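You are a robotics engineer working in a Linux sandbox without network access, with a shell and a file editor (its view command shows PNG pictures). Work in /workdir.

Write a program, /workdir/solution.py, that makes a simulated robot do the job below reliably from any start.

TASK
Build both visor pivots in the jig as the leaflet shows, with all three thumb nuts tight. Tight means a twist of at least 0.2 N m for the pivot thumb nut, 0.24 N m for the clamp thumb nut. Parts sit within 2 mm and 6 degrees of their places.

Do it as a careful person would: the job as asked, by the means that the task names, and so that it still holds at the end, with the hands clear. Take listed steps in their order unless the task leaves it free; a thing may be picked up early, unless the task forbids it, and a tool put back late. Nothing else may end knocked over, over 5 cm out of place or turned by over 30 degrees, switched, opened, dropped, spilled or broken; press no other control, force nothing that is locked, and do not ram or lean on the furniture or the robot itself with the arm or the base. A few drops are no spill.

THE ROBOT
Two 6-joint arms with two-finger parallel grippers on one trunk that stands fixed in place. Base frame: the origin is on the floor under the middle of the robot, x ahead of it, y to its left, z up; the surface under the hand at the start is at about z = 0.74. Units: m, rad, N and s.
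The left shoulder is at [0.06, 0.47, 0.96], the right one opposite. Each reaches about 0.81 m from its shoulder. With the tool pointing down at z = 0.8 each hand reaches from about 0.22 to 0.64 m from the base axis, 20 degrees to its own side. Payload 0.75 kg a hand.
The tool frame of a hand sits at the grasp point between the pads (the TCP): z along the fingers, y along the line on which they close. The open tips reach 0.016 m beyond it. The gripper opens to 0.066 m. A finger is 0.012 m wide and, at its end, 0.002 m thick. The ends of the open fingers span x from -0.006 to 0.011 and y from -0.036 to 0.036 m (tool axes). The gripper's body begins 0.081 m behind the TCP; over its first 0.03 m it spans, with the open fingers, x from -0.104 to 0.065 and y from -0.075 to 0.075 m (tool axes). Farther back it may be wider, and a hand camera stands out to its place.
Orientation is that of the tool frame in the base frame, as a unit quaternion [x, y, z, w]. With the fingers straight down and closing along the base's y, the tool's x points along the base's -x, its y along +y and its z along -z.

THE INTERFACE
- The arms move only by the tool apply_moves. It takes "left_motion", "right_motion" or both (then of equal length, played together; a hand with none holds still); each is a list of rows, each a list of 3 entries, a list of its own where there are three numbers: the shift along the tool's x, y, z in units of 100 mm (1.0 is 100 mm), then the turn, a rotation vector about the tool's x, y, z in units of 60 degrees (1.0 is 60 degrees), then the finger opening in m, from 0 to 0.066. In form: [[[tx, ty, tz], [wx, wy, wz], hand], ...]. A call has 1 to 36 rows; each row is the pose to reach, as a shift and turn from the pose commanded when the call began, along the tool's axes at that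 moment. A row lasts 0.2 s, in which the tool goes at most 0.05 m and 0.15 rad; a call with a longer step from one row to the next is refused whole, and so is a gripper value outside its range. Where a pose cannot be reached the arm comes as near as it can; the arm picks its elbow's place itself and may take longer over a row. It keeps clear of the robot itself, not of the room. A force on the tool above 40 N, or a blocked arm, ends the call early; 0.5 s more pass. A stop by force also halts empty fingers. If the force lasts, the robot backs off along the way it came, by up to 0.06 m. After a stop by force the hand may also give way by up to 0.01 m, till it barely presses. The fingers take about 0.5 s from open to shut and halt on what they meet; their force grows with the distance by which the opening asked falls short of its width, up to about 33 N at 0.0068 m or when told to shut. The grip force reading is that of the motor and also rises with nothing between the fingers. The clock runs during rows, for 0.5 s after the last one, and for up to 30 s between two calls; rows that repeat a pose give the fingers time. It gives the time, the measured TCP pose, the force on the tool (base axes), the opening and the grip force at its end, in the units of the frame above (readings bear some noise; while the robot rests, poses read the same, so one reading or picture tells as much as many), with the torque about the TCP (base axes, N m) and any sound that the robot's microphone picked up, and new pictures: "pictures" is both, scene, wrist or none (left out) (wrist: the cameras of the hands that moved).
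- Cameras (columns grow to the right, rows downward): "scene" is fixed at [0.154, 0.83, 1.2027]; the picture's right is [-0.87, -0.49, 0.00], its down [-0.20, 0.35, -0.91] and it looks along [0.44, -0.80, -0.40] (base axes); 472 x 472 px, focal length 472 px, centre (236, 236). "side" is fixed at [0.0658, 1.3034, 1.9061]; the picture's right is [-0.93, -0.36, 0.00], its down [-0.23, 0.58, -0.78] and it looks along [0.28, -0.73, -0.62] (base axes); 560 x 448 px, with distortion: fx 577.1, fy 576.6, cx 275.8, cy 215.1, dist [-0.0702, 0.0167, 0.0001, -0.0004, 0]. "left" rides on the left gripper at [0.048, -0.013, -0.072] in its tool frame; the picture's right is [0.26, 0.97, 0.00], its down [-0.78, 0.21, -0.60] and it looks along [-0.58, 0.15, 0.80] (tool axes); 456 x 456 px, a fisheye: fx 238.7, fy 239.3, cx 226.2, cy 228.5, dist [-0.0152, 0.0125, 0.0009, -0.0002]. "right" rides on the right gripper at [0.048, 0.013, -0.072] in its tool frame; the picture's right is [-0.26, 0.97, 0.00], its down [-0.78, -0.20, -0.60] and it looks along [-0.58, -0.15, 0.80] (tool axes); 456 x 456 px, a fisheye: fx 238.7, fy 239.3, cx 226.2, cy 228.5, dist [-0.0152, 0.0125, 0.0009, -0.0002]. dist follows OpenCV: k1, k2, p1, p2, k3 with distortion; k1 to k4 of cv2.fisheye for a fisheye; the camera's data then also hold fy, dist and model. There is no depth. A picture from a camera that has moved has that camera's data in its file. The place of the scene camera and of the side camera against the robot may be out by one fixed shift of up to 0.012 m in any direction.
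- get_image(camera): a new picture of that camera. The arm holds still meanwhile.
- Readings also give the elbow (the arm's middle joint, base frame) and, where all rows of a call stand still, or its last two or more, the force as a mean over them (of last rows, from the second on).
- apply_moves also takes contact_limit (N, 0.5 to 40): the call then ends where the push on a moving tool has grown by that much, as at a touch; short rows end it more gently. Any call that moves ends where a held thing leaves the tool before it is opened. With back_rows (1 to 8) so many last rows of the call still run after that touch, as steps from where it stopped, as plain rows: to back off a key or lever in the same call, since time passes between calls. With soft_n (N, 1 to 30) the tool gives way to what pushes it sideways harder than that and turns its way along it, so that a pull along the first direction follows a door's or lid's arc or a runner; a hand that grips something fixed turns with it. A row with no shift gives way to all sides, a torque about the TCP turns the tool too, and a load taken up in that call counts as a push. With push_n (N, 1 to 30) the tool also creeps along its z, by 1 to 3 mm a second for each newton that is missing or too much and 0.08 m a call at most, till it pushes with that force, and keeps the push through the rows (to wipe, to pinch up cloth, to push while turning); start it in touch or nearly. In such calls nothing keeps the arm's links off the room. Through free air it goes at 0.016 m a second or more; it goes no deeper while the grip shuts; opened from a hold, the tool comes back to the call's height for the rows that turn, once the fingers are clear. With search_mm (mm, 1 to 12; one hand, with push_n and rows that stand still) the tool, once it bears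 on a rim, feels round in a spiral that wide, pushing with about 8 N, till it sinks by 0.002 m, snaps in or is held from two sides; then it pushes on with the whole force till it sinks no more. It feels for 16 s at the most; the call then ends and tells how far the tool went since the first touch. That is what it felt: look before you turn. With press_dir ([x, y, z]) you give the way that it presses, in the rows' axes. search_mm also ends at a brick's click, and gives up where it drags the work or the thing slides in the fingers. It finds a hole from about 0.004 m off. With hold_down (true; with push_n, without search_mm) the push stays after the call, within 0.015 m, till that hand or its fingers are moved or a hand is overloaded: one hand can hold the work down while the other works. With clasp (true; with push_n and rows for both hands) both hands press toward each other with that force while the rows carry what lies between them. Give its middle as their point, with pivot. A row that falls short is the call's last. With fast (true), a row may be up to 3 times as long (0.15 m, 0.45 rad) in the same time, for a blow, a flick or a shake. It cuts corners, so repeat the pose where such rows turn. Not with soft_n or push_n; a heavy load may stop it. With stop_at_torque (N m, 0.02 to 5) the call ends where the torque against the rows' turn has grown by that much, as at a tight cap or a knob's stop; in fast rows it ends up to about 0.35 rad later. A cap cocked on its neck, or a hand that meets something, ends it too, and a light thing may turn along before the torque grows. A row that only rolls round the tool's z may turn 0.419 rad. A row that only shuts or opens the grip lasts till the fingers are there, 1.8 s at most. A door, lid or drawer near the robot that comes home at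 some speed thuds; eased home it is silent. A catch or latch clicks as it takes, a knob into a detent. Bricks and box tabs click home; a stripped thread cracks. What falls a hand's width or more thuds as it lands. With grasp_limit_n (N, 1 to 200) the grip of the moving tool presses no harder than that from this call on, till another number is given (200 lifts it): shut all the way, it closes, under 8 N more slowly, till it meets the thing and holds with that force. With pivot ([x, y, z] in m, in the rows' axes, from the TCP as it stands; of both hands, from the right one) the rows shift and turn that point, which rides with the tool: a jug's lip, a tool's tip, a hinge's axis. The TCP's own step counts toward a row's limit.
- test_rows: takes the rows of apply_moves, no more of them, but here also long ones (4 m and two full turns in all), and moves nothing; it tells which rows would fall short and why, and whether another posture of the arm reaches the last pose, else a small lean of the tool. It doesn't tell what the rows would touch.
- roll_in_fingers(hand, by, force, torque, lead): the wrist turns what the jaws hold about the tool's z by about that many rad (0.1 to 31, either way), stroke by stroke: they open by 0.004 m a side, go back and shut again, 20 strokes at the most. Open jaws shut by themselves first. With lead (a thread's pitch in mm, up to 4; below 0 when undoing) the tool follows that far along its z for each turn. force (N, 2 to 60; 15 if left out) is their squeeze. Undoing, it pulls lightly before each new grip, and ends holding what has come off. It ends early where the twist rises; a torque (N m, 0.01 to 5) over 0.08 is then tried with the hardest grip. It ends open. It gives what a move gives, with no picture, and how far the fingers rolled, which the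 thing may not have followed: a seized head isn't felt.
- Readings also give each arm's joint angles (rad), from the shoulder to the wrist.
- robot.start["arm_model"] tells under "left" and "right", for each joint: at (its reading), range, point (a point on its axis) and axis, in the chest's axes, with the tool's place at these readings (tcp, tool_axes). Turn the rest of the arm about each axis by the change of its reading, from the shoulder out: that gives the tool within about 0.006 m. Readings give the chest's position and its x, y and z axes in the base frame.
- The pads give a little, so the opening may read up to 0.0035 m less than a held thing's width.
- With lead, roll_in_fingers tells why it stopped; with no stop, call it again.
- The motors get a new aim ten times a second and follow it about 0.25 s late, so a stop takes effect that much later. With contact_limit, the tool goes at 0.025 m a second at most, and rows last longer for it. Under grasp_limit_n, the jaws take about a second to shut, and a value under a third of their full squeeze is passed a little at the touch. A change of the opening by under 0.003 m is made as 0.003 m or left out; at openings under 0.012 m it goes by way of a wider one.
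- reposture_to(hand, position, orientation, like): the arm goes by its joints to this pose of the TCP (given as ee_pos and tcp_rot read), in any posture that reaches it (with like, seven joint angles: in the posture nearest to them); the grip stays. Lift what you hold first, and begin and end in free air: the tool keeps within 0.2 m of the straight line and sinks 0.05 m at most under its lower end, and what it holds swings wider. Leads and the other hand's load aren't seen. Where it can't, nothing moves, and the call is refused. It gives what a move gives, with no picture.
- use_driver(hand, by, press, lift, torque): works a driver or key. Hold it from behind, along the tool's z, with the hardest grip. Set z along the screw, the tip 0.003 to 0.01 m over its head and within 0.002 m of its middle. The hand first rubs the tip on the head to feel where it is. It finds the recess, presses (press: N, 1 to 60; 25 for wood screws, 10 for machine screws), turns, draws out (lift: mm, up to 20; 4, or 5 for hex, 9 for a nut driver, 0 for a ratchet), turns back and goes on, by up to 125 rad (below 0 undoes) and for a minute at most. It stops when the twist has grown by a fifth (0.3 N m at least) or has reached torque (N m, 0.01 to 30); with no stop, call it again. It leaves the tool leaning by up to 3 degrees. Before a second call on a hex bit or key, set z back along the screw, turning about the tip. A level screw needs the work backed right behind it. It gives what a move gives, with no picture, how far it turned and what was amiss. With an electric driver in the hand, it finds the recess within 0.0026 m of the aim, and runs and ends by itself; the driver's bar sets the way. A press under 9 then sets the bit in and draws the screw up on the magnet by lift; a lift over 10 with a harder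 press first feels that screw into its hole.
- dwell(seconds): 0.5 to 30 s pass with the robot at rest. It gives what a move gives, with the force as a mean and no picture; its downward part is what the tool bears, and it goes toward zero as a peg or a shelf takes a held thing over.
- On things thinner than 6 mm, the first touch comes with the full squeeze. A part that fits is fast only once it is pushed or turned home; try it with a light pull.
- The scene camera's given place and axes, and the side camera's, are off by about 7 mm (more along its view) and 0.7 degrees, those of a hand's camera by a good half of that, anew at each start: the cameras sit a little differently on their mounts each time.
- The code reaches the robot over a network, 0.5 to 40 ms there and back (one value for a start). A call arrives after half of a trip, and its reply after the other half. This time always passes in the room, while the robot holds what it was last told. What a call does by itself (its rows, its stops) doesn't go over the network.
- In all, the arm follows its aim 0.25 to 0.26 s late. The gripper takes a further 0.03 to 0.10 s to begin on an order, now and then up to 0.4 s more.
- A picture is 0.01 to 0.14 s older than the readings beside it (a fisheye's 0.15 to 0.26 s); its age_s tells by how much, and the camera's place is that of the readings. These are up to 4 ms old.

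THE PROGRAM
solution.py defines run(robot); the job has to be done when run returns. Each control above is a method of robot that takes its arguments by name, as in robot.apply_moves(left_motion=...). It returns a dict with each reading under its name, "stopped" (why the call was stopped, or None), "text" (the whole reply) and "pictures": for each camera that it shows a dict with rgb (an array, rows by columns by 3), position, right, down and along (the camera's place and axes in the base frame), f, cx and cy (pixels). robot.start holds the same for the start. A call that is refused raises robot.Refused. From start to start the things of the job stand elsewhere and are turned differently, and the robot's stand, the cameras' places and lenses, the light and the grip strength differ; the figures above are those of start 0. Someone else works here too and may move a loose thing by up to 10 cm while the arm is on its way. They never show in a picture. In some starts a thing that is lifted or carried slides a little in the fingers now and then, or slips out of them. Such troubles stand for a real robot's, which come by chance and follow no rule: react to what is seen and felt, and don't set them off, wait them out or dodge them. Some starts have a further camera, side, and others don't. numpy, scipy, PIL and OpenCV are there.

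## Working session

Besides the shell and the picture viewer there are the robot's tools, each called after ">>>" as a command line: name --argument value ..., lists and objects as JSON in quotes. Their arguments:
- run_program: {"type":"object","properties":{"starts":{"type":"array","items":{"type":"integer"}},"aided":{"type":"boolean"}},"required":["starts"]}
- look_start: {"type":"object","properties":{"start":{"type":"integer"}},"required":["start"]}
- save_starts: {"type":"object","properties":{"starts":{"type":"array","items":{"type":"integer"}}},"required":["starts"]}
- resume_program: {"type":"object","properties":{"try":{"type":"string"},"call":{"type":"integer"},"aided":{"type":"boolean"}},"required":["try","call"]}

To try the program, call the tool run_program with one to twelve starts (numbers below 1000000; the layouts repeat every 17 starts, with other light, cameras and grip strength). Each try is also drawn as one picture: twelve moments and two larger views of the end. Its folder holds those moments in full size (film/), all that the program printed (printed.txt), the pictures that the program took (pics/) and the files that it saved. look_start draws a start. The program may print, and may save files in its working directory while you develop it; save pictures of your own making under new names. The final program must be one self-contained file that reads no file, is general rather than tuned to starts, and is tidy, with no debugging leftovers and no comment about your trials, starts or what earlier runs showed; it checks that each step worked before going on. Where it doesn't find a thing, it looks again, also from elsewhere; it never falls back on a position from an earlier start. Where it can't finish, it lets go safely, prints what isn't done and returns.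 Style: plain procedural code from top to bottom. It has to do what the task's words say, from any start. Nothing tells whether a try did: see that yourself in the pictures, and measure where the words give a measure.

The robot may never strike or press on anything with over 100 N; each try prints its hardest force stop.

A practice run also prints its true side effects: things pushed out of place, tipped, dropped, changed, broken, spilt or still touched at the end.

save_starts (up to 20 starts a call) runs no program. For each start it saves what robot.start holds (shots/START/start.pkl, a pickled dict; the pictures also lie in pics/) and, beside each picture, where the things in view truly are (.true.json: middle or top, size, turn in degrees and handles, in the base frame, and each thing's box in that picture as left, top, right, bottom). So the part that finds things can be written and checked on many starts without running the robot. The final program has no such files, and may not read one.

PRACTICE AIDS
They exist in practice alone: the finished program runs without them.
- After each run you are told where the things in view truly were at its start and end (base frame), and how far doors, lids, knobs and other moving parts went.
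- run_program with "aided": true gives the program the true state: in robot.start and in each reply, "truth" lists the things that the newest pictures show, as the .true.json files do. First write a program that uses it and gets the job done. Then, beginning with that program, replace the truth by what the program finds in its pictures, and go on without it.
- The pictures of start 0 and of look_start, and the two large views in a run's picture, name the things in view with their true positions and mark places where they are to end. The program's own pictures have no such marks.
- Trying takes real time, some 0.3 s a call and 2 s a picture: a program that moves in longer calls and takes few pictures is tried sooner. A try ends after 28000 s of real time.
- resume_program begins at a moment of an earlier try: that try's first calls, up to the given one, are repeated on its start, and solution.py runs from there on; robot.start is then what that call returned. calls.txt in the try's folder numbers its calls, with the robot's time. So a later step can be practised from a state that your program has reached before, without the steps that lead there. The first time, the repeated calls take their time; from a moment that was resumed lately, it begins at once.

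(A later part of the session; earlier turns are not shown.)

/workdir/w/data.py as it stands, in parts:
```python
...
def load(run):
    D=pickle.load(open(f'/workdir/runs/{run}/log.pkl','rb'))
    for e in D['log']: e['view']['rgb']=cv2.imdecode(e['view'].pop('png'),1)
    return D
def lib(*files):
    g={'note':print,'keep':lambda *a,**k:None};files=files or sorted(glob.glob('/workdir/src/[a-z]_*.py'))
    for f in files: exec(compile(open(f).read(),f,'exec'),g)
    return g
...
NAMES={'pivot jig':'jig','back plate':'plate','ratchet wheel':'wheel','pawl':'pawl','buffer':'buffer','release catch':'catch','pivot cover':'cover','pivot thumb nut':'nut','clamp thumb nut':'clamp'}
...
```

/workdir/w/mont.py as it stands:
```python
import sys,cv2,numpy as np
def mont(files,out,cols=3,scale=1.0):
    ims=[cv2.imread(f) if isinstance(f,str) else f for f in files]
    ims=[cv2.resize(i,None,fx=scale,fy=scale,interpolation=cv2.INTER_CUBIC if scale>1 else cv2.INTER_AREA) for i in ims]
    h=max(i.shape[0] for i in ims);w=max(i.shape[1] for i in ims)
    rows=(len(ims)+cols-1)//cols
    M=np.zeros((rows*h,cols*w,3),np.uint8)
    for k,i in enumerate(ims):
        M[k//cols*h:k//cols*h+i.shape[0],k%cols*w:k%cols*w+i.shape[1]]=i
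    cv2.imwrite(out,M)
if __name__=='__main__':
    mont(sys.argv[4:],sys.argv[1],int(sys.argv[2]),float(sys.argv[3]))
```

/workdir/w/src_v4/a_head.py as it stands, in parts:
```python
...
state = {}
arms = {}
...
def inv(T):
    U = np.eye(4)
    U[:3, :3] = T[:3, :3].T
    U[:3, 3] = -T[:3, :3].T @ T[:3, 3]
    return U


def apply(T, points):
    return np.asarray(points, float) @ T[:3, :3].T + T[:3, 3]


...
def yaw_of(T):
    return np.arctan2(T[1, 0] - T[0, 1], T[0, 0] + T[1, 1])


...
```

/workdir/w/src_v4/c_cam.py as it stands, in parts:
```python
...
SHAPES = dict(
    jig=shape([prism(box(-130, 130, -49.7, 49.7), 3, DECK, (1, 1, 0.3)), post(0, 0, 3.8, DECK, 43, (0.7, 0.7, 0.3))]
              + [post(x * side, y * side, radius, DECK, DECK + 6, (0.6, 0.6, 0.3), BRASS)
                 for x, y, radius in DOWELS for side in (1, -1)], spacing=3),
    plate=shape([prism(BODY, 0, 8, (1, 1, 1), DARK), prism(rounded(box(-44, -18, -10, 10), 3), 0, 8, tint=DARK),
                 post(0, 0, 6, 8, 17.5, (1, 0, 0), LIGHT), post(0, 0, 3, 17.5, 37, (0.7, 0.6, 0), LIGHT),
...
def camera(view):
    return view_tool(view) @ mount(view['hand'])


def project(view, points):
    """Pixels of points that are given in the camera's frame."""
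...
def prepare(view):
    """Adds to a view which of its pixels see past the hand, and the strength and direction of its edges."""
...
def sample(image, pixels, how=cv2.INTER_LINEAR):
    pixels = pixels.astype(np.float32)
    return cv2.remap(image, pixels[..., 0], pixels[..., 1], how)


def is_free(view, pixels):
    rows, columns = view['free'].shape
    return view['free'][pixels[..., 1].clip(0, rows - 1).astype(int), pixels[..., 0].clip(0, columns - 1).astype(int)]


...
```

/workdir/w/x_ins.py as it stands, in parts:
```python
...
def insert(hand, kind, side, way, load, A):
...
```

```bash
cd /workdir && for r in runs/022* runs/023* runs/024*; do echo "== $r"; grep -E "LOOK|STEPS|SPIN|turned|HOLD|SAME|DEEP|CURVE|nudged|[A-Z]{4,}" $r/dbg.txt | sed -e "s/('back ', [-0-9.]*), //g" | cut -c1-150 | awk '/CURVE/{n++; if(n%4!=1) next} {print}'; done; cat w/t_nuts.py
```

```text
== runs/022_start48
[384 800s] LOOK start [('pawl', 2.0), ('pawl', -2.0), ('clamp', -24.0)]
[391 841s] LOOK pressed 30 [('pawl', 4.0), ('pawl', -2.0), ('clamp', -20.0)]
[398 881s] LOOK pressed 30 [('pawl', 4.0), ('pawl', -2.0), ('clamp', -18.0)]
[405 922s] LOOK pressed 30 [('pawl', 4.0), ('pawl', -2.0), ('clamp', -15.0)]
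[412 963s] LOOK pressed 30 [('pawl', 4.0), ('pawl', -2.0), ('clamp', -14.0)]
[419 970s]   CURVE wrist 0.5 felt 0.27 Tz 0.16 gap 30.0 [('pawl', 4.0), ('pawl', -2.0), ('clamp', -14.0)]
[423 973s]   CURVE wrist 7.9 felt 0.17 Tz 0.18 gap 30.0 [('pawl', 6.0), ('pawl', -2.0), ('clamp', -21.0)]
[427 976s]   CURVE wrist 14.2 felt 0.28 Tz 0.28 gap 30.0 [('pawl', 6.0), ('pawl', -2.0), ('clamp', -27.0)]
[431 979s]   CURVE wrist 20.8 felt 0.34 Tz 0.35 gap 30.2 [('pawl', 6.0), ('pawl', -1.0), ('clamp', -33.0)]
[435 982s]   CURVE wrist 27.6 felt 0.37 Tz 0.43 gap 30.2 [('pawl', 6.0), ('pawl', -1.0), ('clamp', -39.0)]
[439 985s]   CURVE wrist 33.9 felt 0.49 Tz 0.56 gap 30.4 [('pawl', 6.0), ('pawl', -1.0), ('clamp', -43.0)]
[443 988s]   CURVE wrist 40.4 felt 0.57 Tz 0.59 gap 30.8 [('pawl', 6.0), ('pawl', -1.0), ('clamp', -46.0)]
[447 991s]   CURVE wrist 48.1 felt 0.40 Tz 0.47 gap 30.8 [('pawl', 6.0), ('pawl', -1.0), ('clamp', -47.0)]
[452 998s] LOOK after curve [('pawl', 6.0), ('pawl', -1.0), ('clamp', -47.0)]
[459 1038s] LOOK pressed 30 [('pawl', 7.0), ('pawl', -2.0), ('clamp', -38.0)]
[466 1079s] LOOK pressed 30 [('pawl', 7.0), ('pawl', -2.0), ('clamp', -32.0)]
[473 1119s] LOOK pressed 30 [('pawl', 7.0), ('pawl', -2.0), ('clamp', -30.0)]
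[481 1127s]   CURVE wrist -3.2 felt -0.40 Tz -0.40 gap 30.8 [('pawl', 7.0), ('pawl', -2.0), ('clamp', -27.0)]
[488 1134s] LOOK after curve [('pawl', 7.0), ('pawl', -2.0), ('clamp', -21.0)]
== runs/023_start48
[384 800s] LOOK start [('pawl', 2.0), ('pawl', -2.0), ('clamp', -24.0)]
[390 807s]    turned -75 felt -0.20
[394 813s] LOOK turned -75 [('pawl', 2.0), ('pawl', -2.0), ('clamp', 51.0)]
[395 814s] LOOK nudged [] [('pawl', 2.0), ('pawl', -2.0), ('clamp', 51.0)]
[401 822s]    turned 87.0 felt 0.55
[405 829s] LOOK turned 87 [('pawl', 3.0), ('pawl', -2.0), ('clamp', -26.0)]
[412 864s] LOOK pressed 25 [('pawl', 3.0), ('pawl', -2.0), ('clamp', -26.0)]
[418 872s]    turned -75 felt -0.15
[422 879s] LOOK turned -75 [('pawl', 3.0), ('pawl', -2.0), ('clamp', 29.0)]
[423 880s] LOOK nudged [] [('pawl', 3.0), ('pawl', -2.0), ('clamp', 29.0)]
[429 887s]    turned 65.0 felt 0.42
[433 893s] LOOK turned 65 [('pawl', 4.0), ('pawl', -2.0), ('clamp', -23.0)]
[440 928s] LOOK pressed 25 [('pawl', 4.0), ('pawl', -2.0), ('clamp', -23.0)]
[446 935s]    turned -75 felt -0.25
[450 942s] LOOK turned -75 [('pawl', 4.0), ('pawl', -2.0), ('clamp', 52.0)]
[458 951s]    nudged 0 [-0.3  0.5 -0.1]
[462 956s] LOOK nudged [(0, 0, 2)] [('pawl', 4.0), ('pawl', -2.0), ('clamp', 52.0)]
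[470 965s]    turned 88.0 felt 0.45
[474 972s] LOOK turned 88 [('pawl', 5.0), ('pawl', -2.0), ('clamp', -25.0)]
[481 1007s] LOOK pressed 25 [('pawl', 5.0), ('pawl', -2.0), ('clamp', -25.0)]
[487 1014s]    turned -75 felt -0.16
[491 1021s] LOOK turned -75 [('pawl', 5.0), ('pawl', -2.0), ('clamp', 29.0)]
[497 1028s]    nudged 0 [ 0.2 -0.3  0.1]
[501 1033s] LOOK nudged [(0, 0, -2)] [('pawl', 5.0), ('pawl', -2.0), ('clamp', 29.0)]
[508 1041s]    turned 65.0 felt 0.48
[512 1047s] LOOK turned 65 [('pawl', 5.0), ('pawl', -2.0), ('clamp', -21.0)]
[519 1082s] LOOK pressed 25 [('pawl', 5.0), ('pawl', -2.0), ('clamp', -21.0)]
[525 1089s]    turned -75 felt -0.23
[529 1096s] LOOK turned -75 [('pawl', 6.0), ('pawl', -2.0), ('clamp', 54.0)]
[536 1104s]    nudged 1 [ 0.3  0.1 -0. ]
[540 1110s] LOOK nudged [(1, 0, 2)] [('pawl', 6.0), ('pawl', -2.0), ('clamp', 54.0)]
[546 1117s]    turned 90.0 felt 0.56
[550 1124s] LOOK turned 90 [('pawl', 6.0), ('pawl', -2.0), ('clamp', -26.0)]
[557 1159s] LOOK pressed 25 [('pawl', 6.0), ('pawl', -2.0), ('clamp', -26.0)]
[563 1166s]    turned -75 felt -0.15
[567 1173s] LOOK turned -75 [('pawl', 6.0), ('pawl', -2.0), ('clamp', 29.0)]
[574 1181s]    nudged 1 [-0.4 -0.6  0.1]
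[578 1187s] LOOK nudged [(1, 0, -2)] [('pawl', 6.0), ('pawl', -2.0), ('clamp', 29.0)]
[584 1193s]    turned 65.0 felt 0.54
[588 1199s] LOOK turned 65 [('pawl', 6.0), ('pawl', -2.0), ('clamp', -32.0)]
[595 1235s] LOOK pressed 25 [('pawl', 6.0), ('pawl', -1.0), ('clamp', -30.0)]
[601 1242s]    turned -75 felt -0.11
[605 1248s] LOOK turned -75 [('pawl', 5.0), ('pawl', -1.0), ('clamp', 30.0)]
[612 1256s]    nudged 0 [ 0.2  0.2 -0.2]
[622 1268s]    nudged 1 [ 0.5  0.2 -0.1]
[626 1273s] LOOK nudged [(0, 2, 0), (1, 2, 0)] [('pawl', 6.0), ('pawl', -2.0), ('clamp', 30.0)]
[633 1281s]    turned 66.0 felt 0.36
[637 1287s] LOOK turned 66 [('pawl', 6.0), ('pawl', -2.0), ('clamp', -22.0)]
[644 1323s] LOOK pressed 25 [('pawl', 6.0), ('pawl', -1.0), ('clamp', -22.0)]
[652 1332s]    turned -75 felt -0.19
[656 1338s] LOOK turned -75 [('pawl', 6.0), ('pawl', 0.0), ('clamp', 52.0)]
[661 1344s]    nudged 0 [-0.5 -0.2 -0.2]
[672 1357s]    nudged 1 [-0.4 -0.4  0.5]
[676 1363s] LOOK nudged [(0, -2, 0), (1, -2, 0)] [('pawl', 7.0), ('pawl', 0.0), ('clamp', 52.0)]
[682 1371s]    turned 88.0 felt 0.57
[686 1378s] LOOK turned 88 [('pawl', 7.0), ('pawl', 1.0), ('clamp', -34.0)]
[693 1413s] LOOK pressed 25 [('pawl', 7.0), ('pawl', 1.0), ('clamp', -34.0)]
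== runs/024_start48
[384 800s] LOOK start [('pawl', 2.0), ('pawl', -2.0), ('clamp', -24.0)]
[391 808s]    turned 25 felt 0.48
[395 813s] LOOK turned 25 [('pawl', 5.0), ('pawl', -2.0), ('clamp', -38.0)]
[402 838s] LOOK pressed 15 [('pawl', 6.0), ('pawl', -1.0), ('clamp', -35.0)]
[409 846s]    turned -75 felt -0.17
[413 852s] LOOK turned -75 [('pawl', 6.0), ('pawl', -2.0), ('clamp', 30.0)]
[422 865s] TRUE clamp 0 [ 0.  0.  0.  0.  0. 31.] 0
[431 877s] TRUE clamp 0 [  0.   0.   0.   0.   0. -19.] 0
[443 892s] LOOK screwed [('pawl', 6.0), ('pawl', -2.0), ('clamp', -31.0)]
[450 918s] LOOK pressed 15 [('pawl', 6.0), ('pawl', -2.0), ('clamp', -29.0)]
[457 926s]    turned -75 felt -0.13
[461 932s] LOOK turned -75 [('pawl', 6.0), ('pawl', -2.0), ('clamp', 46.0)]
[470 946s] TRUE clamp 0 [ 0.  0.  0.  0.  0. 46.] 0
[479 957s] TRUE clamp 0 [  0.   0.   0.   0.   0. -16.] 0
[492 973s] LOOK screwed [('pawl', 6.0), ('pawl', -2.0), ('clamp', -31.0)]
[499 999s] LOOK pressed 15 [('pawl', 6.0), ('pawl', -2.0), ('clamp', -28.0)]
[505 1006s]    turned -75 felt -0.11
[509 1014s] LOOK turned -75 [('pawl', 6.0), ('pawl', -2.0), ('clamp', 47.0)]
[520 1028s] TRUE clamp 0 [ 0.  0.  0.  0.  0. 45.] 0
[529 1041s] TRUE clamp 0 [  0.   0.   0.   0.   0. -19.] 0
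[542 1056s] LOOK screwed [('pawl', 6.0), ('pawl', -2.0), ('clamp', -33.0)]
[549 1082s] LOOK pressed 15 [('pawl', 6.0), ('pawl', -2.0), ('clamp', -31.0)]
[555 1089s]    turned -60 felt -0.16
[559 1095s] LOOK turned -60 [('pawl', 6.0), ('pawl', -2.0), ('clamp', 28.0)]
[565 1102s]   CURVE wrist 2.5 felt 0.10 Tz 0.02 gap 30.8 [('pawl', 6.0), ('pawl', -2.0), ('clamp', 25.0)]
[569 1104s]   CURVE wrist 14.0 felt 0.09 Tz 0.01 gap 30.8 [('pawl', 6.0), ('pawl', -2.0), ('clamp', 14.0)]
[573 1107s]   CURVE wrist 25.2 felt 0.14 Tz 0.08 gap 30.8 [('pawl', 6.0), ('pawl', -2.0), ('clamp', 2.0)]
[577 1110s]   CURVE wrist 36.7 felt 0.13 Tz 0.08 gap 30.8 [('pawl', 6.0), ('pawl', -2.0), ('clamp', -9.0)]
[581 1113s]   CURVE wrist 48.0 felt 0.18 Tz 0.23 gap 30.8 [('pawl', 6.0), ('pawl', -2.0), ('clamp', -20.0)]
[585 1116s]   CURVE wrist 58.8 felt 0.32 Tz 0.32 gap 30.8 [('pawl', 6.0), ('pawl', -2.0), ('clamp', -30.0)]
[589 1122s] LOOK after curve [('pawl', 6.0), ('pawl', -2.0), ('clamp', -30.0)]
[596 1148s] LOOK pressed 15 [('pawl', 6.0), ('pawl', -2.0), ('clamp', -27.0)]
[603 1156s]    turned -60 felt -0.24
[607 1162s] LOOK turned -60 [('pawl', 6.0), ('pawl', -2.0), ('clamp', 32.0)]
[616 1170s]   CURVE wrist 11.0 felt 0.13 Tz 0.03 gap 30.8 [('pawl', 6.0), ('pawl', -2.0), ('clamp', 22.0)]
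[620 1173s]   CURVE wrist 22.5 felt 0.11 Tz 0.07 gap 30.8 [('pawl', 6.0), ('pawl', -2.0), ('clamp', 10.0)]
[624 1176s]   CURVE wrist 34.0 felt 0.11 Tz 0.09 gap 30.8 [('pawl', 6.0), ('pawl', -2.0), ('clamp', -1.0)]
[628 1179s]   CURVE wrist 44.6 felt 0.30 Tz 0.24 gap 30.8 [('pawl', 6.0), ('pawl', -2.0), ('clamp', -12.0)]
[632 1182s]   CURVE wrist 56.3 felt 0.24 Tz 0.22 gap 30.8 [('pawl', 7.0), ('pawl', -2.0), ('clamp', -23.0)]
[639 1190s] LOOK after curve [('pawl', 6.0), ('pawl', -2.0), ('clamp', -28.0)]
[646 1216s] LOOK pressed 15 [('pawl', 6.0), ('pawl', -2.0), ('clamp', -25.0)]
import sys,re,glob,pickle,numpy as np
for r in sorted(glob.glob('/workdir/runs/%s*'%sys.argv[1])):
    D=pickle.load(open(r+'/log.pkl','rb'));txt=open(r+'/dbg.txt').read()
    tw=[(int(m[1]),float(m[2]),float(m[3]),float(m[4])) for m in re.finditer(r"\[(\d+) \d+s\] +twist (\S+) (\S+) (\S+)",txt)]
    groups=[]
    for c,a,f,t in tw:
        if not groups or c-groups[-1][-1][0]>1: groups.append([])
        groups[-1].append((c,f,t))
    last={};out={}
    for e in D['log']:
        L=e['truth'] or [];J=[t for t in L if t['name']=='pivot jig']
        if not J: continue
        J=J[0];a=np.radians(J['yaw']);R=np.array([[np.cos(a),np.sin(a)],[-np.sin(a),np.cos(a)]])
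        for t in L:
            for name,c,z in (('pivot thumb nut',(54,0),0.7875),('clamp thumb nut',(0,0),.769)):
              if t['name']==name:
                p=R@(np.array(t['centre'][:2])-J['centre'][:2])*1e3
                if abs(abs(p[0])-c[0])<4 and abs(abs(p[1])-c[1])<6 and t['foot_top_z'][0]<z:
                    s=int(p[0]<0)*(c[0]>0);y=(t['yaw']-J['yaw']+180)%360-180;k=name[:5]+str(s)
                    if last.get(k)!=y: out.setdefault(k,[]).append('%d:%+d'%(e['call'],y));last[k]=y
    print(r[-11:],' '.join('%d-%d:%.2f'%(g[0][0],g[-1][0],max(x[1] for x in g)) for g in groups))
    for k,o in sorted(out.items()): print('   ',k,' '.join(o if len(o)<11 else o[:5]+['..']+o[5:-1][::4]+o[-1:]))
```

```bash
cd /workdir && cat src/c_cam.py && cat w/t_crop.py && ls runs/026_start48 runs/026_start48/pics | head -30
```

```text
# ---------------------------------------------------------------- shapes

def circle(x, y, radius, count=20):
    angles = (np.arange(count) + 0.5) * 2 * np.pi / count
    return np.c_[np.cos(angles), np.sin(angles)] * radius / np.cos(np.pi / count) + [x, y]


def box(x0, x1, y0, y1):
    return np.array([[x1, y1], [x0, y1], [x0, y0], [x1, y0]], float)


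def rounded(corners, radius):
    corners, points = np.array(corners, float), []
    for before, corner, after in zip(np.roll(corners, 1, 0), corners, np.roll(corners, -1, 0)):
        a, b = unit(corner - before), unit(after - corner)
        bend = np.arccos(a @ b)
        centre = corner - a * radius * np.tan(bend / 2) + radius * np.array([-a[1], a[0]])
        angles = np.arctan2(-a[0], a[1]) + bend * np.linspace(0, 1, 5)
        points += list(centre + radius * np.c_[np.cos(angles), np.sin(angles)])
    return np.array(points)


def solid(corners):
    """A convex body as its planes: rows (n, d) with n.p + d <= 0 inside."""
    return np.unique(ConvexHull(corners).equations.round(5), axis=0)


def depth_in(planes, points):
    """How far points lie inside a convex body (below zero: outside)."""
    return -(points @ planes[:, :3].T + planes[:, 3]).max(-1)


def blocked(planes, points, eye):
    """Which of the sight lines from points to the eye pass through a convex body."""
    room = -(points @ planes[:, :3].T + planes[:, 3] + 0.15)
    rate = (eye - points) @ planes[:, :3].T
    t = room / np.where(abs(rate) < 1e-9, 1e-9, rate)
    return np.where(rate < 0, t, 0).max(1).clip(0) < np.where(rate >= 0, t, 1).min(1).clip(None, 1)


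def prism(outline, bottom, top, weights=(1, 1, 0.5), tint=(0, 0, 0)):
    """An upright convex body, the weights of its top, upright and bottom edges, and the colour that sets it off."""
    return outline, bottom, top, weights, tint


def shape(prisms, holes=(), spacing=1.5, **facts):
    """A thing made of prisms, with holes (x, y, radius) through the first.

    Each point on its edges is a row: place, tangent, the normals of its two faces, weight, whether it shows only
    on the outline, and tint."""
    corners = [np.r_[np.c_[o, np.full(len(o), z0)], np.c_[o, np.full(len(o), z1)]] for o, z0, z1, _, _ in prisms]
    solids, up, rows = [solid(c) for c in corners], np.array([0, 0, 1.0]), []
    for outline, z0, z1, weights, tint in prisms:
        ring = np.c_[outline, np.zeros(len(outline))]
        sides = np.roll(ring, -1, 0) - ring
        outward = np.cross(unit(sides), up)
        for j, (corner, side) in enumerate(zip(ring, sides)):
            count = max(1, round(norm(side) / spacing))
            for k in (np.arange(count) + 0.5) / count:
                rows.append(np.r_[corner + side * k + up * z1, unit(side), outward[j], up, weights[0], 0, tint])
                rows.append(np.r_[corner + side * k + up * z0, unit(side), outward[j], -up, weights[2], 0, tint])
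            for z in np.arange(z0 + 1, z1, spacing):
                rows.append(np.r_[corner + up * z, up, outward[j], outward[j - 1], weights[1],
                                  outward[j] @ outward[j - 1] > 0.75, tint])
    rows = np.array([row for row in rows if row[12] > 0])
    for planes in solids:
        for sign in (0.3, -0.3):
            rows = rows[depth_in(planes, rows[:, :3] + sign * unit(rows[:, 6:9] - rows[:, 9:12])) < 0.15]
    for x, y, radius in holes:
        for rim in circle(0, 0, 1, 14):
            rim = unit(np.r_[rim, 0])
            for z, face in ((prisms[0][2], up), (prisms[0][1], -up)):
                rows = np.r_[rows, [np.r_[[x, y, z] + rim * radius, np.cross(rim, up), face, face, 1.5, np.zeros(4)]]]
    corners = np.concatenate(corners)
    return dict(facts, solids=solids, edges=rows, corners=corners, hull=solid(corners), height=prisms[0][2],
                middle=(corners.min(0) + corners.max(0)) / 2 * [1, 1, 0] + up * prisms[0][2] / 2,
                size=norm(np.ptp(corners[:, :2], axis=0)) / 2 / (1.414 if facts.get('round') else 1))


def joined(things):
    """One rigid shape made of several (kind, pose, weight)."""
    edges, solids = [], []
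    for kind, T, weight in things:
        rows = SHAPES[kind]['edges'].copy()
        rows[:, 12] *= weight
        rows[:, :12] = (rows[:, :12].reshape(-1, 3) @ T[:3, :3].T).reshape(-1, 12)
        rows[:, :3] += T[:3, 3]
        edges.append(rows)
        solids += [planes @ inv(T) for planes in SHAPES[kind]['solids']]
    return dict(edges=np.concatenate(edges), solids=solids)


def post(x, y, radius, bottom, top, weights=(1, 1, 0.5), tint=(0, 0, 0)):
    return prism(circle(x, y, radius, 12), bottom, top, weights, tint)


LIGHT, DARK, BRASS = (1, 1, 1), (-1, -1, -1), (1, 0.5, -1.5)
RED, ORANGE, YELLOW, TEAL, BLUE = (2, -1, -1), (2, 0, -2), (1, 1, -2), (-2, 1, 1), (-2, 0, 2)
DECK = 19.0            # height of the jig's top
DOWELS = (37, -21, 2.8), (98, 2, 2.3)
PINS = (30, -16, 2.95), (50, -16, 1.9), (32, 2, 1.9), (47, 16, 2.4)
BODY = rounded([(60, 25), (-24, 28), (-24, -28), (60, -25)], 8)
SHAPES = dict(
    jig=shape([prism(box(-130, 130, -49.7, 49.7), 3, DECK, (1, 1, 0.3)), post(0, 0, 3.8, DECK, 43, (0.7, 0.7, 0.3))]
              + [post(x * side, y * side, radius, DECK, DECK + 6, (0.6, 0.6, 0.3), BRASS)
                 for x, y, radius in DOWELS for side in (1, -1)], spacing=3),
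    plate=shape([prism(BODY, 0, 8, (1, 1, 1), DARK), prism(rounded(box(-44, -18, -10, 10), 3), 0, 8, tint=DARK),
                 post(0, 0, 6, 8, 17.5, (1, 0, 0), LIGHT), post(0, 0, 3, 17.5, 37, (0.7, 0.6, 0), LIGHT),
                 post(-17, 21, 3.4, 8, 18, (0.2, 0.2, 0), DARK), post(56, 0, 3.4, 8, 18, (0.1, 0.2, 0), DARK),
                 post(56, 0, 2, 18, 24, (0.6, 0.2, 0), LIGHT), prism(box(23, 34.5, 23.5, 25.6), 8, 12, (0, 0, 0))]
                + [post(x, y, radius, 8, 16, (1, 0, 0), LIGHT) for x, y, radius in PINS], spacing=2),
    clamp=shape([prism(circle(0, 0, 15.4, 48), 0, 16, tint=YELLOW)], [(0, 0, 4.5)], round=True),
    pawl=shape([prism(np.array([(6.7, 5.9), (-20.4, 5.9), (-33.3, 2), (-33.3, -2), (-20.4, -5.9), (6.7, -5.9)]), 0, 9,
                      tint=ORANGE)], [(0, 0, 2.86)], spacing=1.2),
    buffer=shape([prism(circle(0, 0, 6.25, 28), 0, 9, tint=BLUE)], [(0, 0, 2.4)], round=True),
    catch=shape([prism(box(-8, 48, -6, 6), 0, 9, tint=RED), prism(box(36, 48, -6, 6), 9, 16, tint=RED)],
                [(0, 0, 3.2), (20, 0, 2.3)]),
    wheel=shape([prism(circle(0, 0, 17.8, 54), 0, 9)], [(0, 0, 6.35)], round=True),
    cover=shape([prism(BODY, 0, 8, tint=TEAL)], [(0, 0, 3.5), (56, 0, 2.35)], spacing=2),
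    nut=shape([prism(circle(0, 0, 12.2, 44), 0, 11)], [(0, 0, 3.4)], round=True),
    board=shape([prism(box(-125, 125, -120, 120), 0, 8)], spacing=5))

# One finger, on the side of +y with its pad at y = 0: the blade and its root.
FINGER = [np.array([(x, y, z) for z, xs, ys in levels for x in xs for y in ys]) for levels in (
    [(TIP, (-0.7, 9), (0, 2.5)), (-38, (-20, 20), (5, 26))],
    [(-36, (-19, 20), (4, 28)), (-50, (-24, 29), (5, 42)), (-75, (-45, 20), (5, 60))])]


def fingertips():
    """The edges of the wide open fingers that stand out against the table."""
    rows, toward = [], np.array([0.5, 0, -0.87])
    for side in (1, -1):
        for a, b, out, count in (((9, 2.5, TIP), (14.3, 13.2, -10), (0.2, 0.2, 0.1), 20),
                                 ((9, 0, TIP), (-0.7, 0, TIP), (0, -0.2, 0), 12),
                                 ((-0.7, 0, TIP), (-9.8, 2.5, -10), (0, -0.2, 0), 20)):
            a, b = (np.add(end, [0, OPEN / 2, 0]) * [1, side, 1] for end in (a, b))
            out = np.multiply(out, [1, side, 1])
            rows += [np.r_[a + (b - a) * k, unit(b - a), out + toward, out - toward, 1, 0, DARK]
                     for k in np.linspace(0.15, 0.9, count)]
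    return dict(edges=np.array(rows), solids=[])


SHAPES['fingers'] = fingertips()


# ---------------------------------------------------------------- cameras

def picture_pose(picture):
    T = shift(*1000 * np.array(picture['position']))
    T[:3, :3] = Rotation.from_matrix(np.transpose([picture['right'], picture['down'], picture['along']])).as_matrix()
    return T


def take_view(hand):
    """The picture of this hand in the last reply, with all that is needed to place it."""
    if state['reply']['stopped'] or hand not in (state['reply'].get('pictures') or ()):
        set_fingers(hand, arms[hand]['opening'], pictures='wrist')
    picture = state['reply']['pictures'][hand]
    lens = picture['f'], picture.get('fy', picture['f']), picture['cx'], picture['cy'], np.array(picture['dist'])
    return dict(hand=hand, rgb=np.array(picture['rgb']), lens=lens, q=read_joints(hand), gap=gap_of(hand))


def look_from(hand, goal):
    travel(hand, goal, rest=1, pictures='wrist')
    return take_view(hand)


def mount(hand, errors=None):
    errors = arms[hand]['errors'] if errors is None else errors
    return shift(*errors[6:9]) @ arms[hand]['mount'] @ turn(*errors[9:])


def view_tool(view):
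    """Where the tool was. A view without joint angles is taken in the tool's own frame."""
    return np.eye(4) if view['q'] is None else forward(view['hand'], view['q'] + arms[view['hand']]['errors'][:6])


def camera(view):
    return view_tool(view) @ mount(view['hand'])


def project(view, points):
    """Pixels of points that are given in the camera's frame."""
    fx, fy, cx, cy, k = view['lens']
    r = np.maximum(np.hypot(points[..., 0], points[..., 1]), 1e-9)
    angle = np.arctan2(r, points[..., 2])
    scale = angle * np.polyval([k[3], k[2], k[1], k[0], 1], np.minimum(angle, 1.4) ** 2) / r
    return np.stack([fx * points[..., 0] * scale + cx, fy * points[..., 1] * scale + cy], -1)


def rays(view, pixels):
    """Directions, in the camera's frame, in which pixels look."""
    fx, fy, cx, cy, k = view['lens']
    xy = (np.asarray(pixels, float) - [cx, cy]) / [fx, fy]
    bent = angle = np.maximum(norm(xy), 1e-9)
    for _ in range(4):
        angle = bent / np.polyval([k[3], k[2], k[1], k[0], 1], angle ** 2)
    return np.concatenate([xy * (np.sin(angle) / bent)[..., None], np.cos(angle)[..., None]], -1)


def prepare(view):
    """Adds to a view which of its pixels see past the hand, and the strength and direction of its edges."""
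    if 'free' in view:
        return view
    rows, columns = view['rgb'].shape[:2]
    pixels = np.stack(np.meshgrid(np.arange(0.5, columns, 2), np.arange(0.5, rows, 2)), -1)
    M = mount(view['hand'])
    far = apply(M, 200 * rays(view, pixels.reshape(-1, 2)))
    hidden = (far[:, 2] < M[2, 3] + 35) | (norm(pixels - view['lens'][2:4]).ravel() > 250)
    for side in (1, -1):
        for piece in FINGER:
            hidden |= blocked(solid((piece + [0, view['gap'] / 2, 0]) * [1, side, 1]), far, M[:3, 3])
    hidden = np.pad(hidden.reshape(pixels.shape[:2])[1:-1, 1:-1], 1, constant_values=True).astype(np.uint8)
    hidden = cv2.resize(hidden, (columns, rows), interpolation=cv2.INTER_NEAREST)
    view['free'] = cv2.dilate(hidden, cv2.getStructuringElement(cv2.MORPH_ELLIPSE, (7, 7))) == 0
    view['sharp'] = cv2.GaussianBlur(view['rgb'].astype(np.float32), (0, 0), 0.6)
    view['grain'] = edge_grain(view['sharp']) * view['free'][..., None]
    return view


def edge_grain(image):
    """For each pixel, (cos, sin) of twice the direction across its edge, as long as the edge is clear (0 to 1)."""
    image = cv2.GaussianBlur(image, (0, 0), 0.7)
    level = cv2.GaussianBlur(image.mean(2), (0, 0), 3)[..., None] + 25
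    gx, gy = (cv2.Sobel(image, -1, *d) / 8 / level for d in ((1, 0), (0, 1)))
    grain = np.dstack([(gx * gx - gy * gy).sum(2), (2 * gx * gy).sum(2)])
    return grain / (norm(grain)[..., None] + 0.04 ** 2)


def sample(image, pixels, how=cv2.INTER_LINEAR):
    pixels = pixels.astype(np.float32)
    return cv2.remap(image, pixels[..., 0], pixels[..., 1], how)


def is_free(view, pixels):
    rows, columns = view['free'].shape
    return view['free'][pixels[..., 1].clip(0, rows - 1).astype(int), pixels[..., 0].clip(0, columns - 1).astype(int)]


# ---------------------------------------------------------------- fitting shapes to pictures

def visible_edges(kind, T, view, others=(), C=None):
    """The rows of a shape's edges that a view shows, each tint turned into the fall in colour across its edge:
    from the thing to what lies behind it, or from a top to the darker wall under it."""
    C = camera(view) if C is None else C
    eye, rows = apply(inv(T), C[:3, 3]), SHAPES[kind]['edges']
    first, second = (((eye - rows[:, :3]) * rows[:, k:k + 3]).sum(1) > 0 for k in (6, 9))
    one, two = ((np.cross(rows[:, 3:6], rows[:, :3] - eye) * rows[:, k:k + 3]).sum(1, keepdims=True) for k in (6, 9))
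    fall = np.where((first != second)[:, None], np.sign(one + two) * rows[:, 14:],
                    np.sign(one - two) * (rows[:, 11:12] > 0.9))
    rows = np.c_[rows[:, :14], fall][np.where(rows[:, 13] > 0, first != second, first | second)]
    for other, U in [(kind, T)] * (len(SHAPES[kind]['solids']) > 1) + list(others):
        points, eye = apply(inv(U) @ T, rows[:, :3]), apply(inv(U), C[:3, 3])
        rows = rows[~np.any([blocked(planes, points, eye) for planes in SHAPES[other]['solids']], 0)]
    return rows


def in_picture(rows, view, U):
    """Pixels of edge points and the directions across their edges; U is the shape's pose to the camera."""
    pixels = project(view, apply(U, rows[:, :3]))
    along = unit(project(view, apply(U, rows[:, :3] + 0.1 * rows[:, 3:6])) - pixels)
    return pixels, np.c_[along[:, 1], -along[:, 0]]


def slide(kind, poses, view, radius, others=(), blur=1.0, level=True):
    """Slides each pose over the picture to where its edges match best: at its own height if level, else by turning
    it about the camera. Gives (score, pose), the best first."""
    grain = cv2.GaussianBlur(prepare(view)['grain'], (0, 0), blur)
    line = np.arange(-radius, radius + 0.1, max(1.0, blur))
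    offsets = np.stack(np.meshgrid(line, line), -1).reshape(-1, 2)
    C, found = camera(view), []
    for T in poses:
        rows = visible_edges(kind, T, view, others, C)
        if len(rows) < 8:
            continue
        pixels, n = in_picture(rows, view, inv(C) @ T)
        wanted = np.c_[n[:, 0] ** 2 - n[:, 1] ** 2, 2 * n[:, 0] * n[:, 1]] * rows[:, 12:13]
        scores = np.einsum('pok,pk->o', sample(grain, pixels[:, None] + offsets), wanted) / rows[:, 12].sum()
        middle = np.median(pixels, 0).clip(0, view['free'].shape[::-1])
        a, b = rays(view, [middle, middle + offsets[scores.argmax()]])
        if level:
            a, b = np.array([a, b]) @ C[:3, :3].T
            drop = apply(T, rows[:, :3])[:, 2].mean() - C[2, 3]
            found.append((scores.max(), shift(*(b / b[2] - a / a[2]) * drop) @ T))
        else:
            found.append((scores.max(), C @ turn(*np.cross(a, b)) @ inv(C) @ T))
    return sorted(found, key=lambda pair: -pair[0])


def find_edges(rows, view, U, reach):
    """For each edge point: its direction across, the pixel of the edge found within reach, and how clear that is."""
    pixels, n = in_picture(rows, view, U)
    line = np.arange(-reach - 1, reach + 1.01, 0.25)
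    across = pixels[:, None] + line[:, None] * n[:, None]
    colours = sum(sample(view['sharp'], across + k * n[:, None, ::-1] * [1, -1], cv2.INTER_CUBIC) for k in (-0.6, 0.6))
    rise = (colours[:, 4:] - colours[:, :-4]) / (colours.mean((1, 2), keepdims=True) + 50)
    strength = norm(rise) * np.where((rise * rows[:, None, 14:]).sum(2) > 0, 0.35, 1)
    line, middle = line[3:-3], strength[:, 1:-1]
    merit = np.sqrt(middle) * (middle >= strength[:, 2:]) * (middle >= strength[:, :-2])
    merit = merit * np.exp(-0.5 * (line / reach) ** 2)
    best, each = merit.argmax(1), np.arange(len(rows))
    a, b, c = (strength[each, best + k] for k in range(3))
    found = pixels + n * (line[best] + 0.25 * (0.5 * (a - c) / np.minimum(a - 2 * b + c, -1e-9)).clip(-1, 1))[:, None]
    free = is_free(view, pixels)
    return n, found, (merit.max(1) > 0) * free * b * b / (b * b + 0.045 ** 2), free


def fit(kind, T, views, spread, others=(), prior=None, reaches=(3, 2, 2, 1.5)):
    """Fits a shape's pose to the edges in views. spread: how far the pose may lie from prior, along its own axes.
    Each view after the first may be shifted a little against it.

    Gives the pose, a score from 0 to 1, the share of its edges in sight, and the information on the pose."""
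    prior = T if prior is None else prior
    cameras = [camera(prepare(view)) for view in views]
    shifts = np.zeros((len(views), 3))
    firmness = np.diag(1 / np.square(np.r_[spread, [0.001] * 3, [0.8] * (3 * len(views) - 3)]))
    for reach in reaches:
        matches = []
        for k, (view, C) in enumerate(zip(views, cameras)):
            rows = visible_edges(kind, T, view, others, C)
            if len(rows):
                matches.append((k, view, rows) + find_edges(rows, view, inv(C) @ T @ shift(*shifts[k]), reach))
        for _ in range(3):
            information, pull, sums = 0 * firmness, np.zeros(len(firmness)), np.full(3, 1e-6)
            for k, view, rows, n, found, clear, free in matches:
                U = inv(cameras[k]) @ T @ shift(*shifts[k])
                pixels = project(view, apply(U, rows[:, :3]))
                miss = ((found - pixels) * n).sum(1)
                G = 100 * ((project(view, apply(U, rows[:, :3] + 0.01 * np.eye(3)[:, None])) - pixels) * n).sum(2).T
                J = np.c_[G, np.cross(rows[:, :3], G), np.kron(np.eye(len(views))[k], G)]
                weight = rows[:, 12] * clear / (1 + (miss / (0.35 * reach)) ** 2) ** 2
                information += J.T @ (J * weight[:, None])
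                pull += J.T @ (weight * miss)
                sums += rows[:, 12] @ np.c_[clear * np.exp(-miss ** 2), free, np.ones(len(rows))]
            d = np.linalg.solve(information + firmness, pull - firmness @ np.r_[unstep(inv(prior) @ T), shifts.ravel()])
            T, shifts = T @ step(d[:6]), shifts + d[6:].reshape(-1, 3)
    return dict(pose=T, score=sums[0] / max(sums[1], 15), seen=sums[1] / sums[2], information=information[:6, :6])
"""t_crop.py RUN size pad calls...   (RUN may be changed inline)"""
import sys,time;sys.path.insert(0,'w')
from data import *
g=lib();G=type('G',(),g);g['note']=lambda *a:None
size=int(sys.argv[1]);pad=int(sys.argv[2]);out=[]
for a in sys.argv[3:]:
    if '_' in a: D=load(a);G.arms.update(D['arms']);G.state.update(D['state']);continue
    raw=a.endswith('r');a=a.rstrip('r')
    for e in [e for e in D['log'] if str(e['call'])==a][:1]:
        v=e['view'];items=[]
        if 'held' in e: items.append((e['kind'],G.view_tool(v)@e['held']))
        if 'pose' in e: items.append((e['kind'],e['pose']))
        if 'jig' in e: items+=[(k,e['jig']@T) for k,T in e['built'][::-1]]+[('jig',e['jig'])]
        im=draw(g,v,items,size=size,pad=pad,crop=bool(items),dots=not raw);cv2.putText(im,'%s %d'%(e['tag'],e['call']),(4,14),0,.5,(0,255,255));out.append(im)
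mont(out[:24],'/workdir/w/a.png',max(1,1600//size))
runs/026_start48:
calls.txt
dbg.txt
film
film.png
log.pkl
pics
printed.txt
solution.py

runs/026_start48/pics:
432_left.json
432_left.png
434_left.json
434_left.png
444_left.json
444_left.png
445_left.json
445_left.png
455_left.json
455_left.png
463_left.json
463_left.png
470_left.json
470_left.png
471_left.json
471_left.png
472_left.json
472_left.png
473_left.json
```

```bash
cd /workdir && python - <<'E'
import cv2,numpy as np,glob
fs=sorted(glob.glob('runs/026_start48/pics/*_left.png'));print([f[-12:-9] for f in fs])
ims=[cv2.imread('runs/026_start48/pics/%d_left.png'%k) for k in (463,471)]
cv2.imwrite('w/a.png',np.hstack([cv2.resize(im[90:340,80:330],None,fx=3,fy=3,interpolation=cv2.INTER_CUBIC) for im in ims]))
E
```

```text
['432', '434', '444', '445', '455', '463', '470', '471', '472', '473', '474', '475', '476', '477', '478', '480', '481', '482', '483', '484', '488', '498', '499', '509', '517', '523', '524', '525', '526', '527', '528', '529', '530', '531', '532', '533', '534', '544', '555', '563', '565', '575', '583', '588', '595', '605', '616', '623']
```

View /workdir/w/a.png

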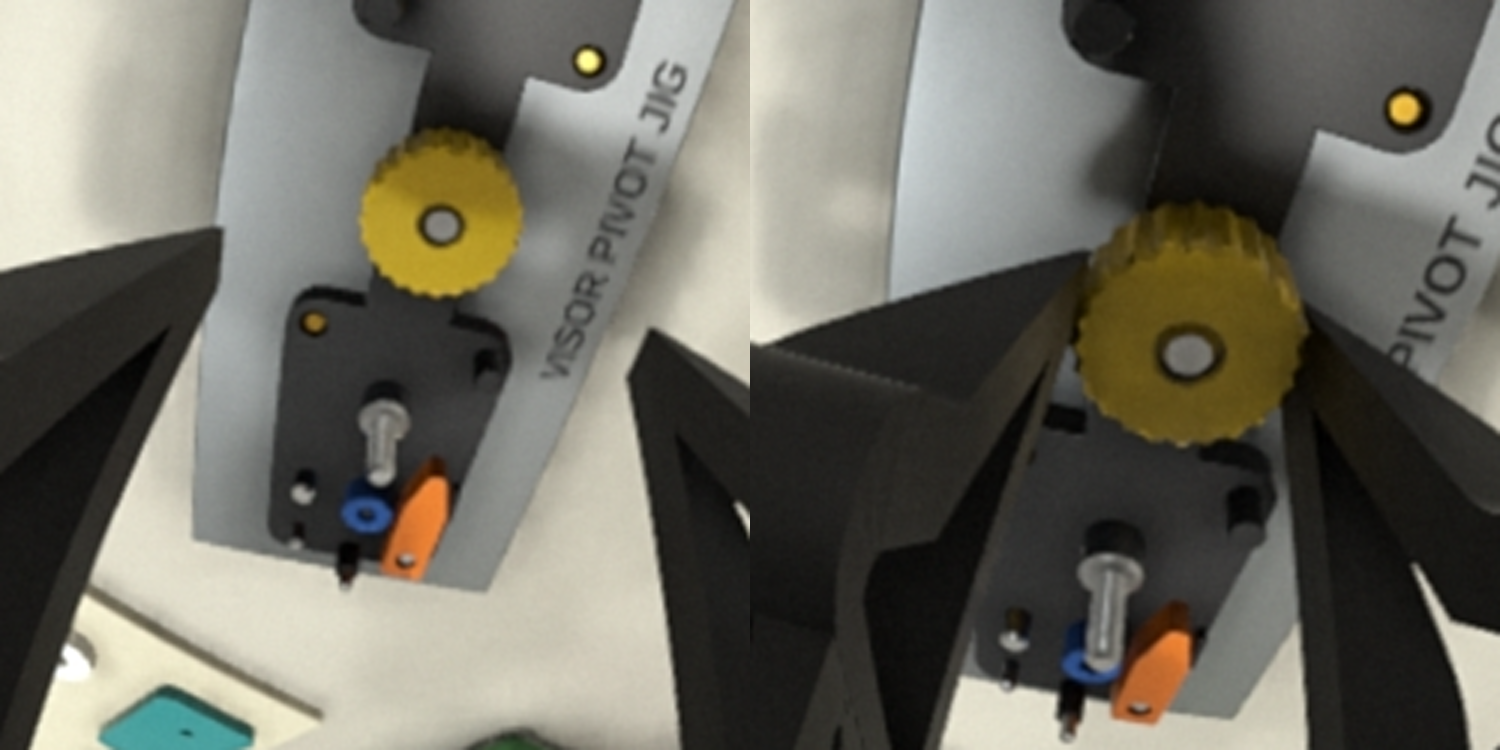

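```bash
cd /workdir && cat w/data.py | head -40 && cat > w/t_knurl.py <<'E'
import sys;sys.path.insert(0,'w')
from data import *
g=lib();G=type('G',(),g);g['note']=lambda *a:None
for run in sys.argv[1:]:
  D=load(run);G.arms.update(D['arms']);G.state.update(D['state'])
  for e in D['log']:
    if e['tag']=='placed' and e['kind'] in('clamp','nut'):
        v=G.prepare(e['view']);T=e['pose'];kind=e['kind']
        R=dict(clamp=15.4,nut=12.2)[kind];h=G.SHAPES[kind]['height']
        a=np.arange(360)*np.pi/180
        out=[]
        for dr in (-.4,0,.4):
            pts=np.c_[np.cos(a)*(R+dr),np.sin(a)*(R+dr),np.full(360,h)]
            px=G.project(v,G.apply(G.inv(G.camera(v))@T,pts))
            c=G.sample(v['sharp'],px[None])[0].mean(1)*1.0;free=G.is_free(v,px)
            c=c-cv2.GaussianBlur(np.r_[c,c,c][None],(0,0),6)[0,360:720]
            F=np.fft.rfft(c*free)/180;k=abs(F[12:40]).argmax()+12
            out.append('%d:%.1f/%.1f'%(k,abs(F[k]),np.median(abs(F[12:40]))))
            if dr==0: ph=np.degrees(G.yaw_of(T)-np.angle(F[24])/24)%15
        t=[t for t in e['truth'] if G.NAMES.get(t['name'])==kind and abs(t['centre'][1]*1e3-T[1,3])<15] if e['truth'] else []
        print(run,e['call'],kind,*out,'phase %.1f'%ph,[round((ph-x['yaw']+7.5)%15-7.5,1) for x in t])
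E
OMP_NUM_THREADS=1 python w/t_knurl.py 018_start48 018_start51 2>&1 | grep -E "clamp|Error|line" | head -40
```

```text
import pickle,cv2,numpy as np,glob,sys
sys.path.insert(0,'/workdir/w')
from mont import mont
def load(run):
    D=pickle.load(open(f'/workdir/runs/{run}/log.pkl','rb'))
    for e in D['log']: e['view']['rgb']=cv2.imdecode(e['view'].pop('png'),1)
    return D
def lib(*files):
    g={'note':print,'keep':lambda *a,**k:None};files=files or sorted(glob.glob('/workdir/src/[a-z]_*.py'))
    for f in files: exec(compile(open(f).read(),f,'exec'),g)
    return g
np.set_printoptions(suppress=True,precision=1,linewidth=220)
NAMES={'pivot jig':'jig','back plate':'plate','ratchet wheel':'wheel','pawl':'pawl','buffer':'buffer','release catch':'catch','pivot cover':'cover','pivot thumb nut':'nut','clamp thumb nut':'clamp'}
def draw(g,view,items,s=3,crop=True,pad=14,gam=.7,size=None,dots=True):
    U=[]
    for kind,T in items:
        rows=g['visible_edges'](kind,T,view,[i for i in items if i[1] is not T]);u=g['project'](view,g['apply'](g['inv'](g['camera'](view))@T,rows[:,:3]));U.append(u)
    u=np.concatenate(U) if U else np.zeros((0,2))
    a,b=(np.maximum(U[0].min(0)-pad,0).astype(int),np.minimum(U[0].max(0)+pad,455).astype(int)) if crop else (np.zeros(2,int),np.array([456,456]))
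    if (b-a).min()<5: a,b=np.zeros(2,int),np.array([456,456])
    if size: s=size/(b-a).max()
    im=cv2.resize(view['rgb'][a[1]:b[1],a[0]:b[0],::-1],None,fx=s,fy=s,interpolation=cv2.INTER_CUBIC);im=((im/255.)**gam*255).astype(np.uint8)
    fr=g['is_free'](g['prepare'](view),u)
    for p,f in zip((u-a+.5)*s-.5,fr) if dots else (): cv2.circle(im,(int(round(p[0])),int(round(p[1]))),1 if s>3.5 else 0,(255,0,255) if f else (0,255,0),-1)
    return im
def setup(g,D):
    g['state'].clear();g['arms'].clear()
    for h in ('left','right'): g['set_up_arm'](h,D['start'])
def truths(D):
    T={}
    for L in [D['start'].get('truth')]+[e['truth'] for e in D['log']]:
        for t in L or []:
            if not any(n==t['name'] and np.linalg.norm(np.array(c)-t['centre'])<.01 for n,c in T): T[t['name'],tuple(t['centre'])]=t
    return list(T.values())
def calibrated(g,r):
    D=load(r);setup(g,D);er,th,fr=pickle.load(open(f'/workdir/runs/{r}/cal.pkl','rb'));g['state']['front']=fr
    for h in er:g['arms'][h].update(er[h])
    return D,th
RUNS=[r.split('/')[-1] for r in sorted(glob.glob('/workdir/runs/00[78]_*'))]
  File "/workdir/w/t_knurl.py", line 20, in <module>
AttributeError: type object 'G' has no attribute 'NAMES'
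```

```bash
cd /workdir && sed -i 's/G.NAMES/NAMES/' w/t_knurl.py && OMP_NUM_THREADS=1 python w/t_knurl.py 018_start48 018_start51 018_start55 2>&1 | awk 'NR%2==0' | head -50
```

```text
018_start48 170 clamp 24:6.2/0.8 24:9.0/1.0 24:9.2/0.8 phase 7.1 [np.float64(-6.9)]
018_start48 187 clamp 24:4.9/1.2 24:8.3/1.5 24:9.0/1.4 phase 6.8 [np.float64(-7.2)]
018_start48 204 clamp 24:6.6/1.0 24:8.9/1.3 24:7.5/1.2 phase 10.8 [np.float64(-7.2)]
018_start48 220 clamp 24:8.1/0.8 24:10.6/0.8 24:9.9/0.9 phase 6.5 [np.float64(7.5)]
018_start48 241 clamp 24:7.7/0.5 24:8.9/0.6 24:7.4/0.6 phase 10.6 [np.float64(-7.4)]
018_start48 669 nut 21:6.2/1.5 27:6.0/2.0 24:7.1/1.9 phase 5.3 [np.float64(6.3)]
018_start48 686 nut 25:6.2/2.1 24:10.4/2.3 24:11.6/1.7 phase 7.4 [np.float64(7.4)]
018_start48 702 nut 21:5.0/1.7 24:6.5/2.0 24:8.7/1.8 phase 8.4 [np.float64(-6.6)]
018_start48 718 nut 23:4.9/1.7 24:6.8/1.8 24:9.0/1.9 phase 8.1 [np.float64(-6.9)]
018_start48 743 nut 23:4.6/0.5 20:4.4/0.6 25:5.4/0.6 phase 8.9 [np.float64(6.9)]
018_start48 789 nut 24:5.9/1.1 24:10.0/1.0 24:10.5/1.0 phase 0.9 [np.float64(6.9)]
018_start48 805 nut 23:7.2/1.2 23:9.3/1.7 23:8.7/1.3 phase 3.1 [np.float64(7.1)]
018_start48 821 nut 23:9.7/1.3 23:12.2/1.7 23:10.8/1.6 phase 3.9 [np.float64(-6.1)]
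018_start48 837 nut 23:5.2/1.0 24:6.2/1.0 24:5.8/0.9 phase 2.3 [np.float64(7.3)]
018_start48 860 nut 23:4.6/0.9 23:5.1/1.1 24:5.4/0.8 phase 8.5 [np.float64(7.5)]
018_start51 233 clamp 23:3.2/0.6 21:3.7/0.9 21:3.2/0.8 phase 8.1 [np.float64(-5.9)]
018_start51 251 clamp 22:3.4/0.8 20:4.1/1.1 22:3.3/1.2 phase 6.1 [np.float64(7.1)]
018_start51 267 clamp 23:2.4/0.8 25:3.3/1.2 21:3.3/1.3 phase 4.1 [np.float64(7.1)]
018_start51 283 clamp 23:4.0/0.9 23:3.6/1.2 26:3.5/1.2 phase 4.7 [np.float64(6.7)]
018_start51 311 clamp 23:3.9/0.9 23:4.8/1.1 23:4.7/1.2 phase 13.6 [np.float64(6.6)]
018_start51 983 nut 24:6.7/1.0 24:8.6/1.1 24:8.3/0.9 phase 7.0 [np.float64(-7.0)]
018_start51 999 nut 21:7.2/1.4 24:8.3/1.4 24:8.3/1.0 phase 7.2 [np.float64(-6.8)]
018_start51 1018 nut 21:7.1/1.2 24:9.8/1.7 24:9.7/1.6 phase 5.6 [np.float64(-7.4)]
018_start51 1034 nut 23:6.1/1.4 24:9.2/1.5 24:9.8/1.1 phase 6.9 [np.float64(-7.1)]
018_start51 1055 nut 24:3.5/0.6 24:4.6/0.5 24:4.5/0.4 phase 1.8 [np.float64(-6.2)]
018_start51 1107 nut 24:6.4/1.6 24:11.1/1.6 24:11.3/1.2 phase 3.0 [np.float64(-7.0)]
018_start51 1125 nut 24:6.4/1.5 24:10.2/1.8 24:10.3/1.3 phase 2.9 [np.float64(-6.1)]
018_start51 1141 nut 21:4.4/1.7 24:8.1/1.6 24:10.2/1.3 phase 3.5 [np.float64(-6.5)]
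018_start51 1158 nut 24:6.2/2.0 24:10.0/1.9 24:11.8/1.4 phase 2.4 [np.float64(7.4)]
018_start51 1182 nut 24:8.5/0.8 24:11.3/0.9 24:10.7/0.7 phase 6.5 [np.float64(-7.5)]
018_start55 502 clamp 21:3.2/0.7 21:3.9/1.0 26:4.2/1.2 phase 9.8 [np.float64(-7.2)]
018_start55 518 clamp 21:2.5/0.7 26:4.4/1.0 26:5.3/1.1 phase 8.7 [np.float64(6.7)]
018_start55 534 clamp 21:3.2/0.8 21:3.4/1.2 26:3.3/1.2 phase 11.1 [np.float64(-4.9)]
018_start55 550 clamp 21:2.5/0.6 26:3.4/0.7 21:2.7/0.8 phase 5.9 [np.float64(4.9)]
018_start55 568 clamp 24:4.1/0.5 24:4.6/0.8 24:3.9/0.8 phase 13.1 [np.float64(-6.9)]
018_start55 917 nut 24:6.0/0.9 24:7.0/1.1 24:6.4/0.8 phase 10.2 [np.float64(7.2)]
018_start55 933 nut 24:6.3/0.5 24:6.8/0.9 24:6.0/1.0 phase 7.9 [np.float64(6.9)]
018_start55 949 nut 24:5.1/0.7 24:5.8/1.1 24:5.5/1.0 phase 7.8 [np.float64(6.8)]
018_start55 965 nut 24:4.5/0.8 24:5.1/1.0 26:5.6/0.9 phase 7.3 [np.float64(6.3)]
018_start55 990 nut 21:1.9/0.3 24:2.4/0.3 24:2.6/0.3 phase 6.5 [np.float64(6.5)]
018_start55 1023 nut 21:5.0/1.6 24:6.6/1.5 24:7.9/1.4 phase 7.8 [np.float64(-7.2)]
018_start55 1039 nut 21:6.6/1.2 24:7.4/1.4 24:8.9/1.3 phase 5.7 [np.float64(-6.3)]
018_start55 1055 nut 21:6.1/1.3 24:7.4/1.9 24:9.0/1.6 phase 5.2 [np.float64(-6.8)]
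018_start55 1071 nut 22:5.6/0.9 26:6.4/1.1 26:7.5/1.2 phase 5.5 [np.float64(7.5)]
018_start55 1098 nut 24:11.5/0.6 24:11.8/0.7 24:9.0/0.7 phase 12.1 [np.float64(7.1)]
```

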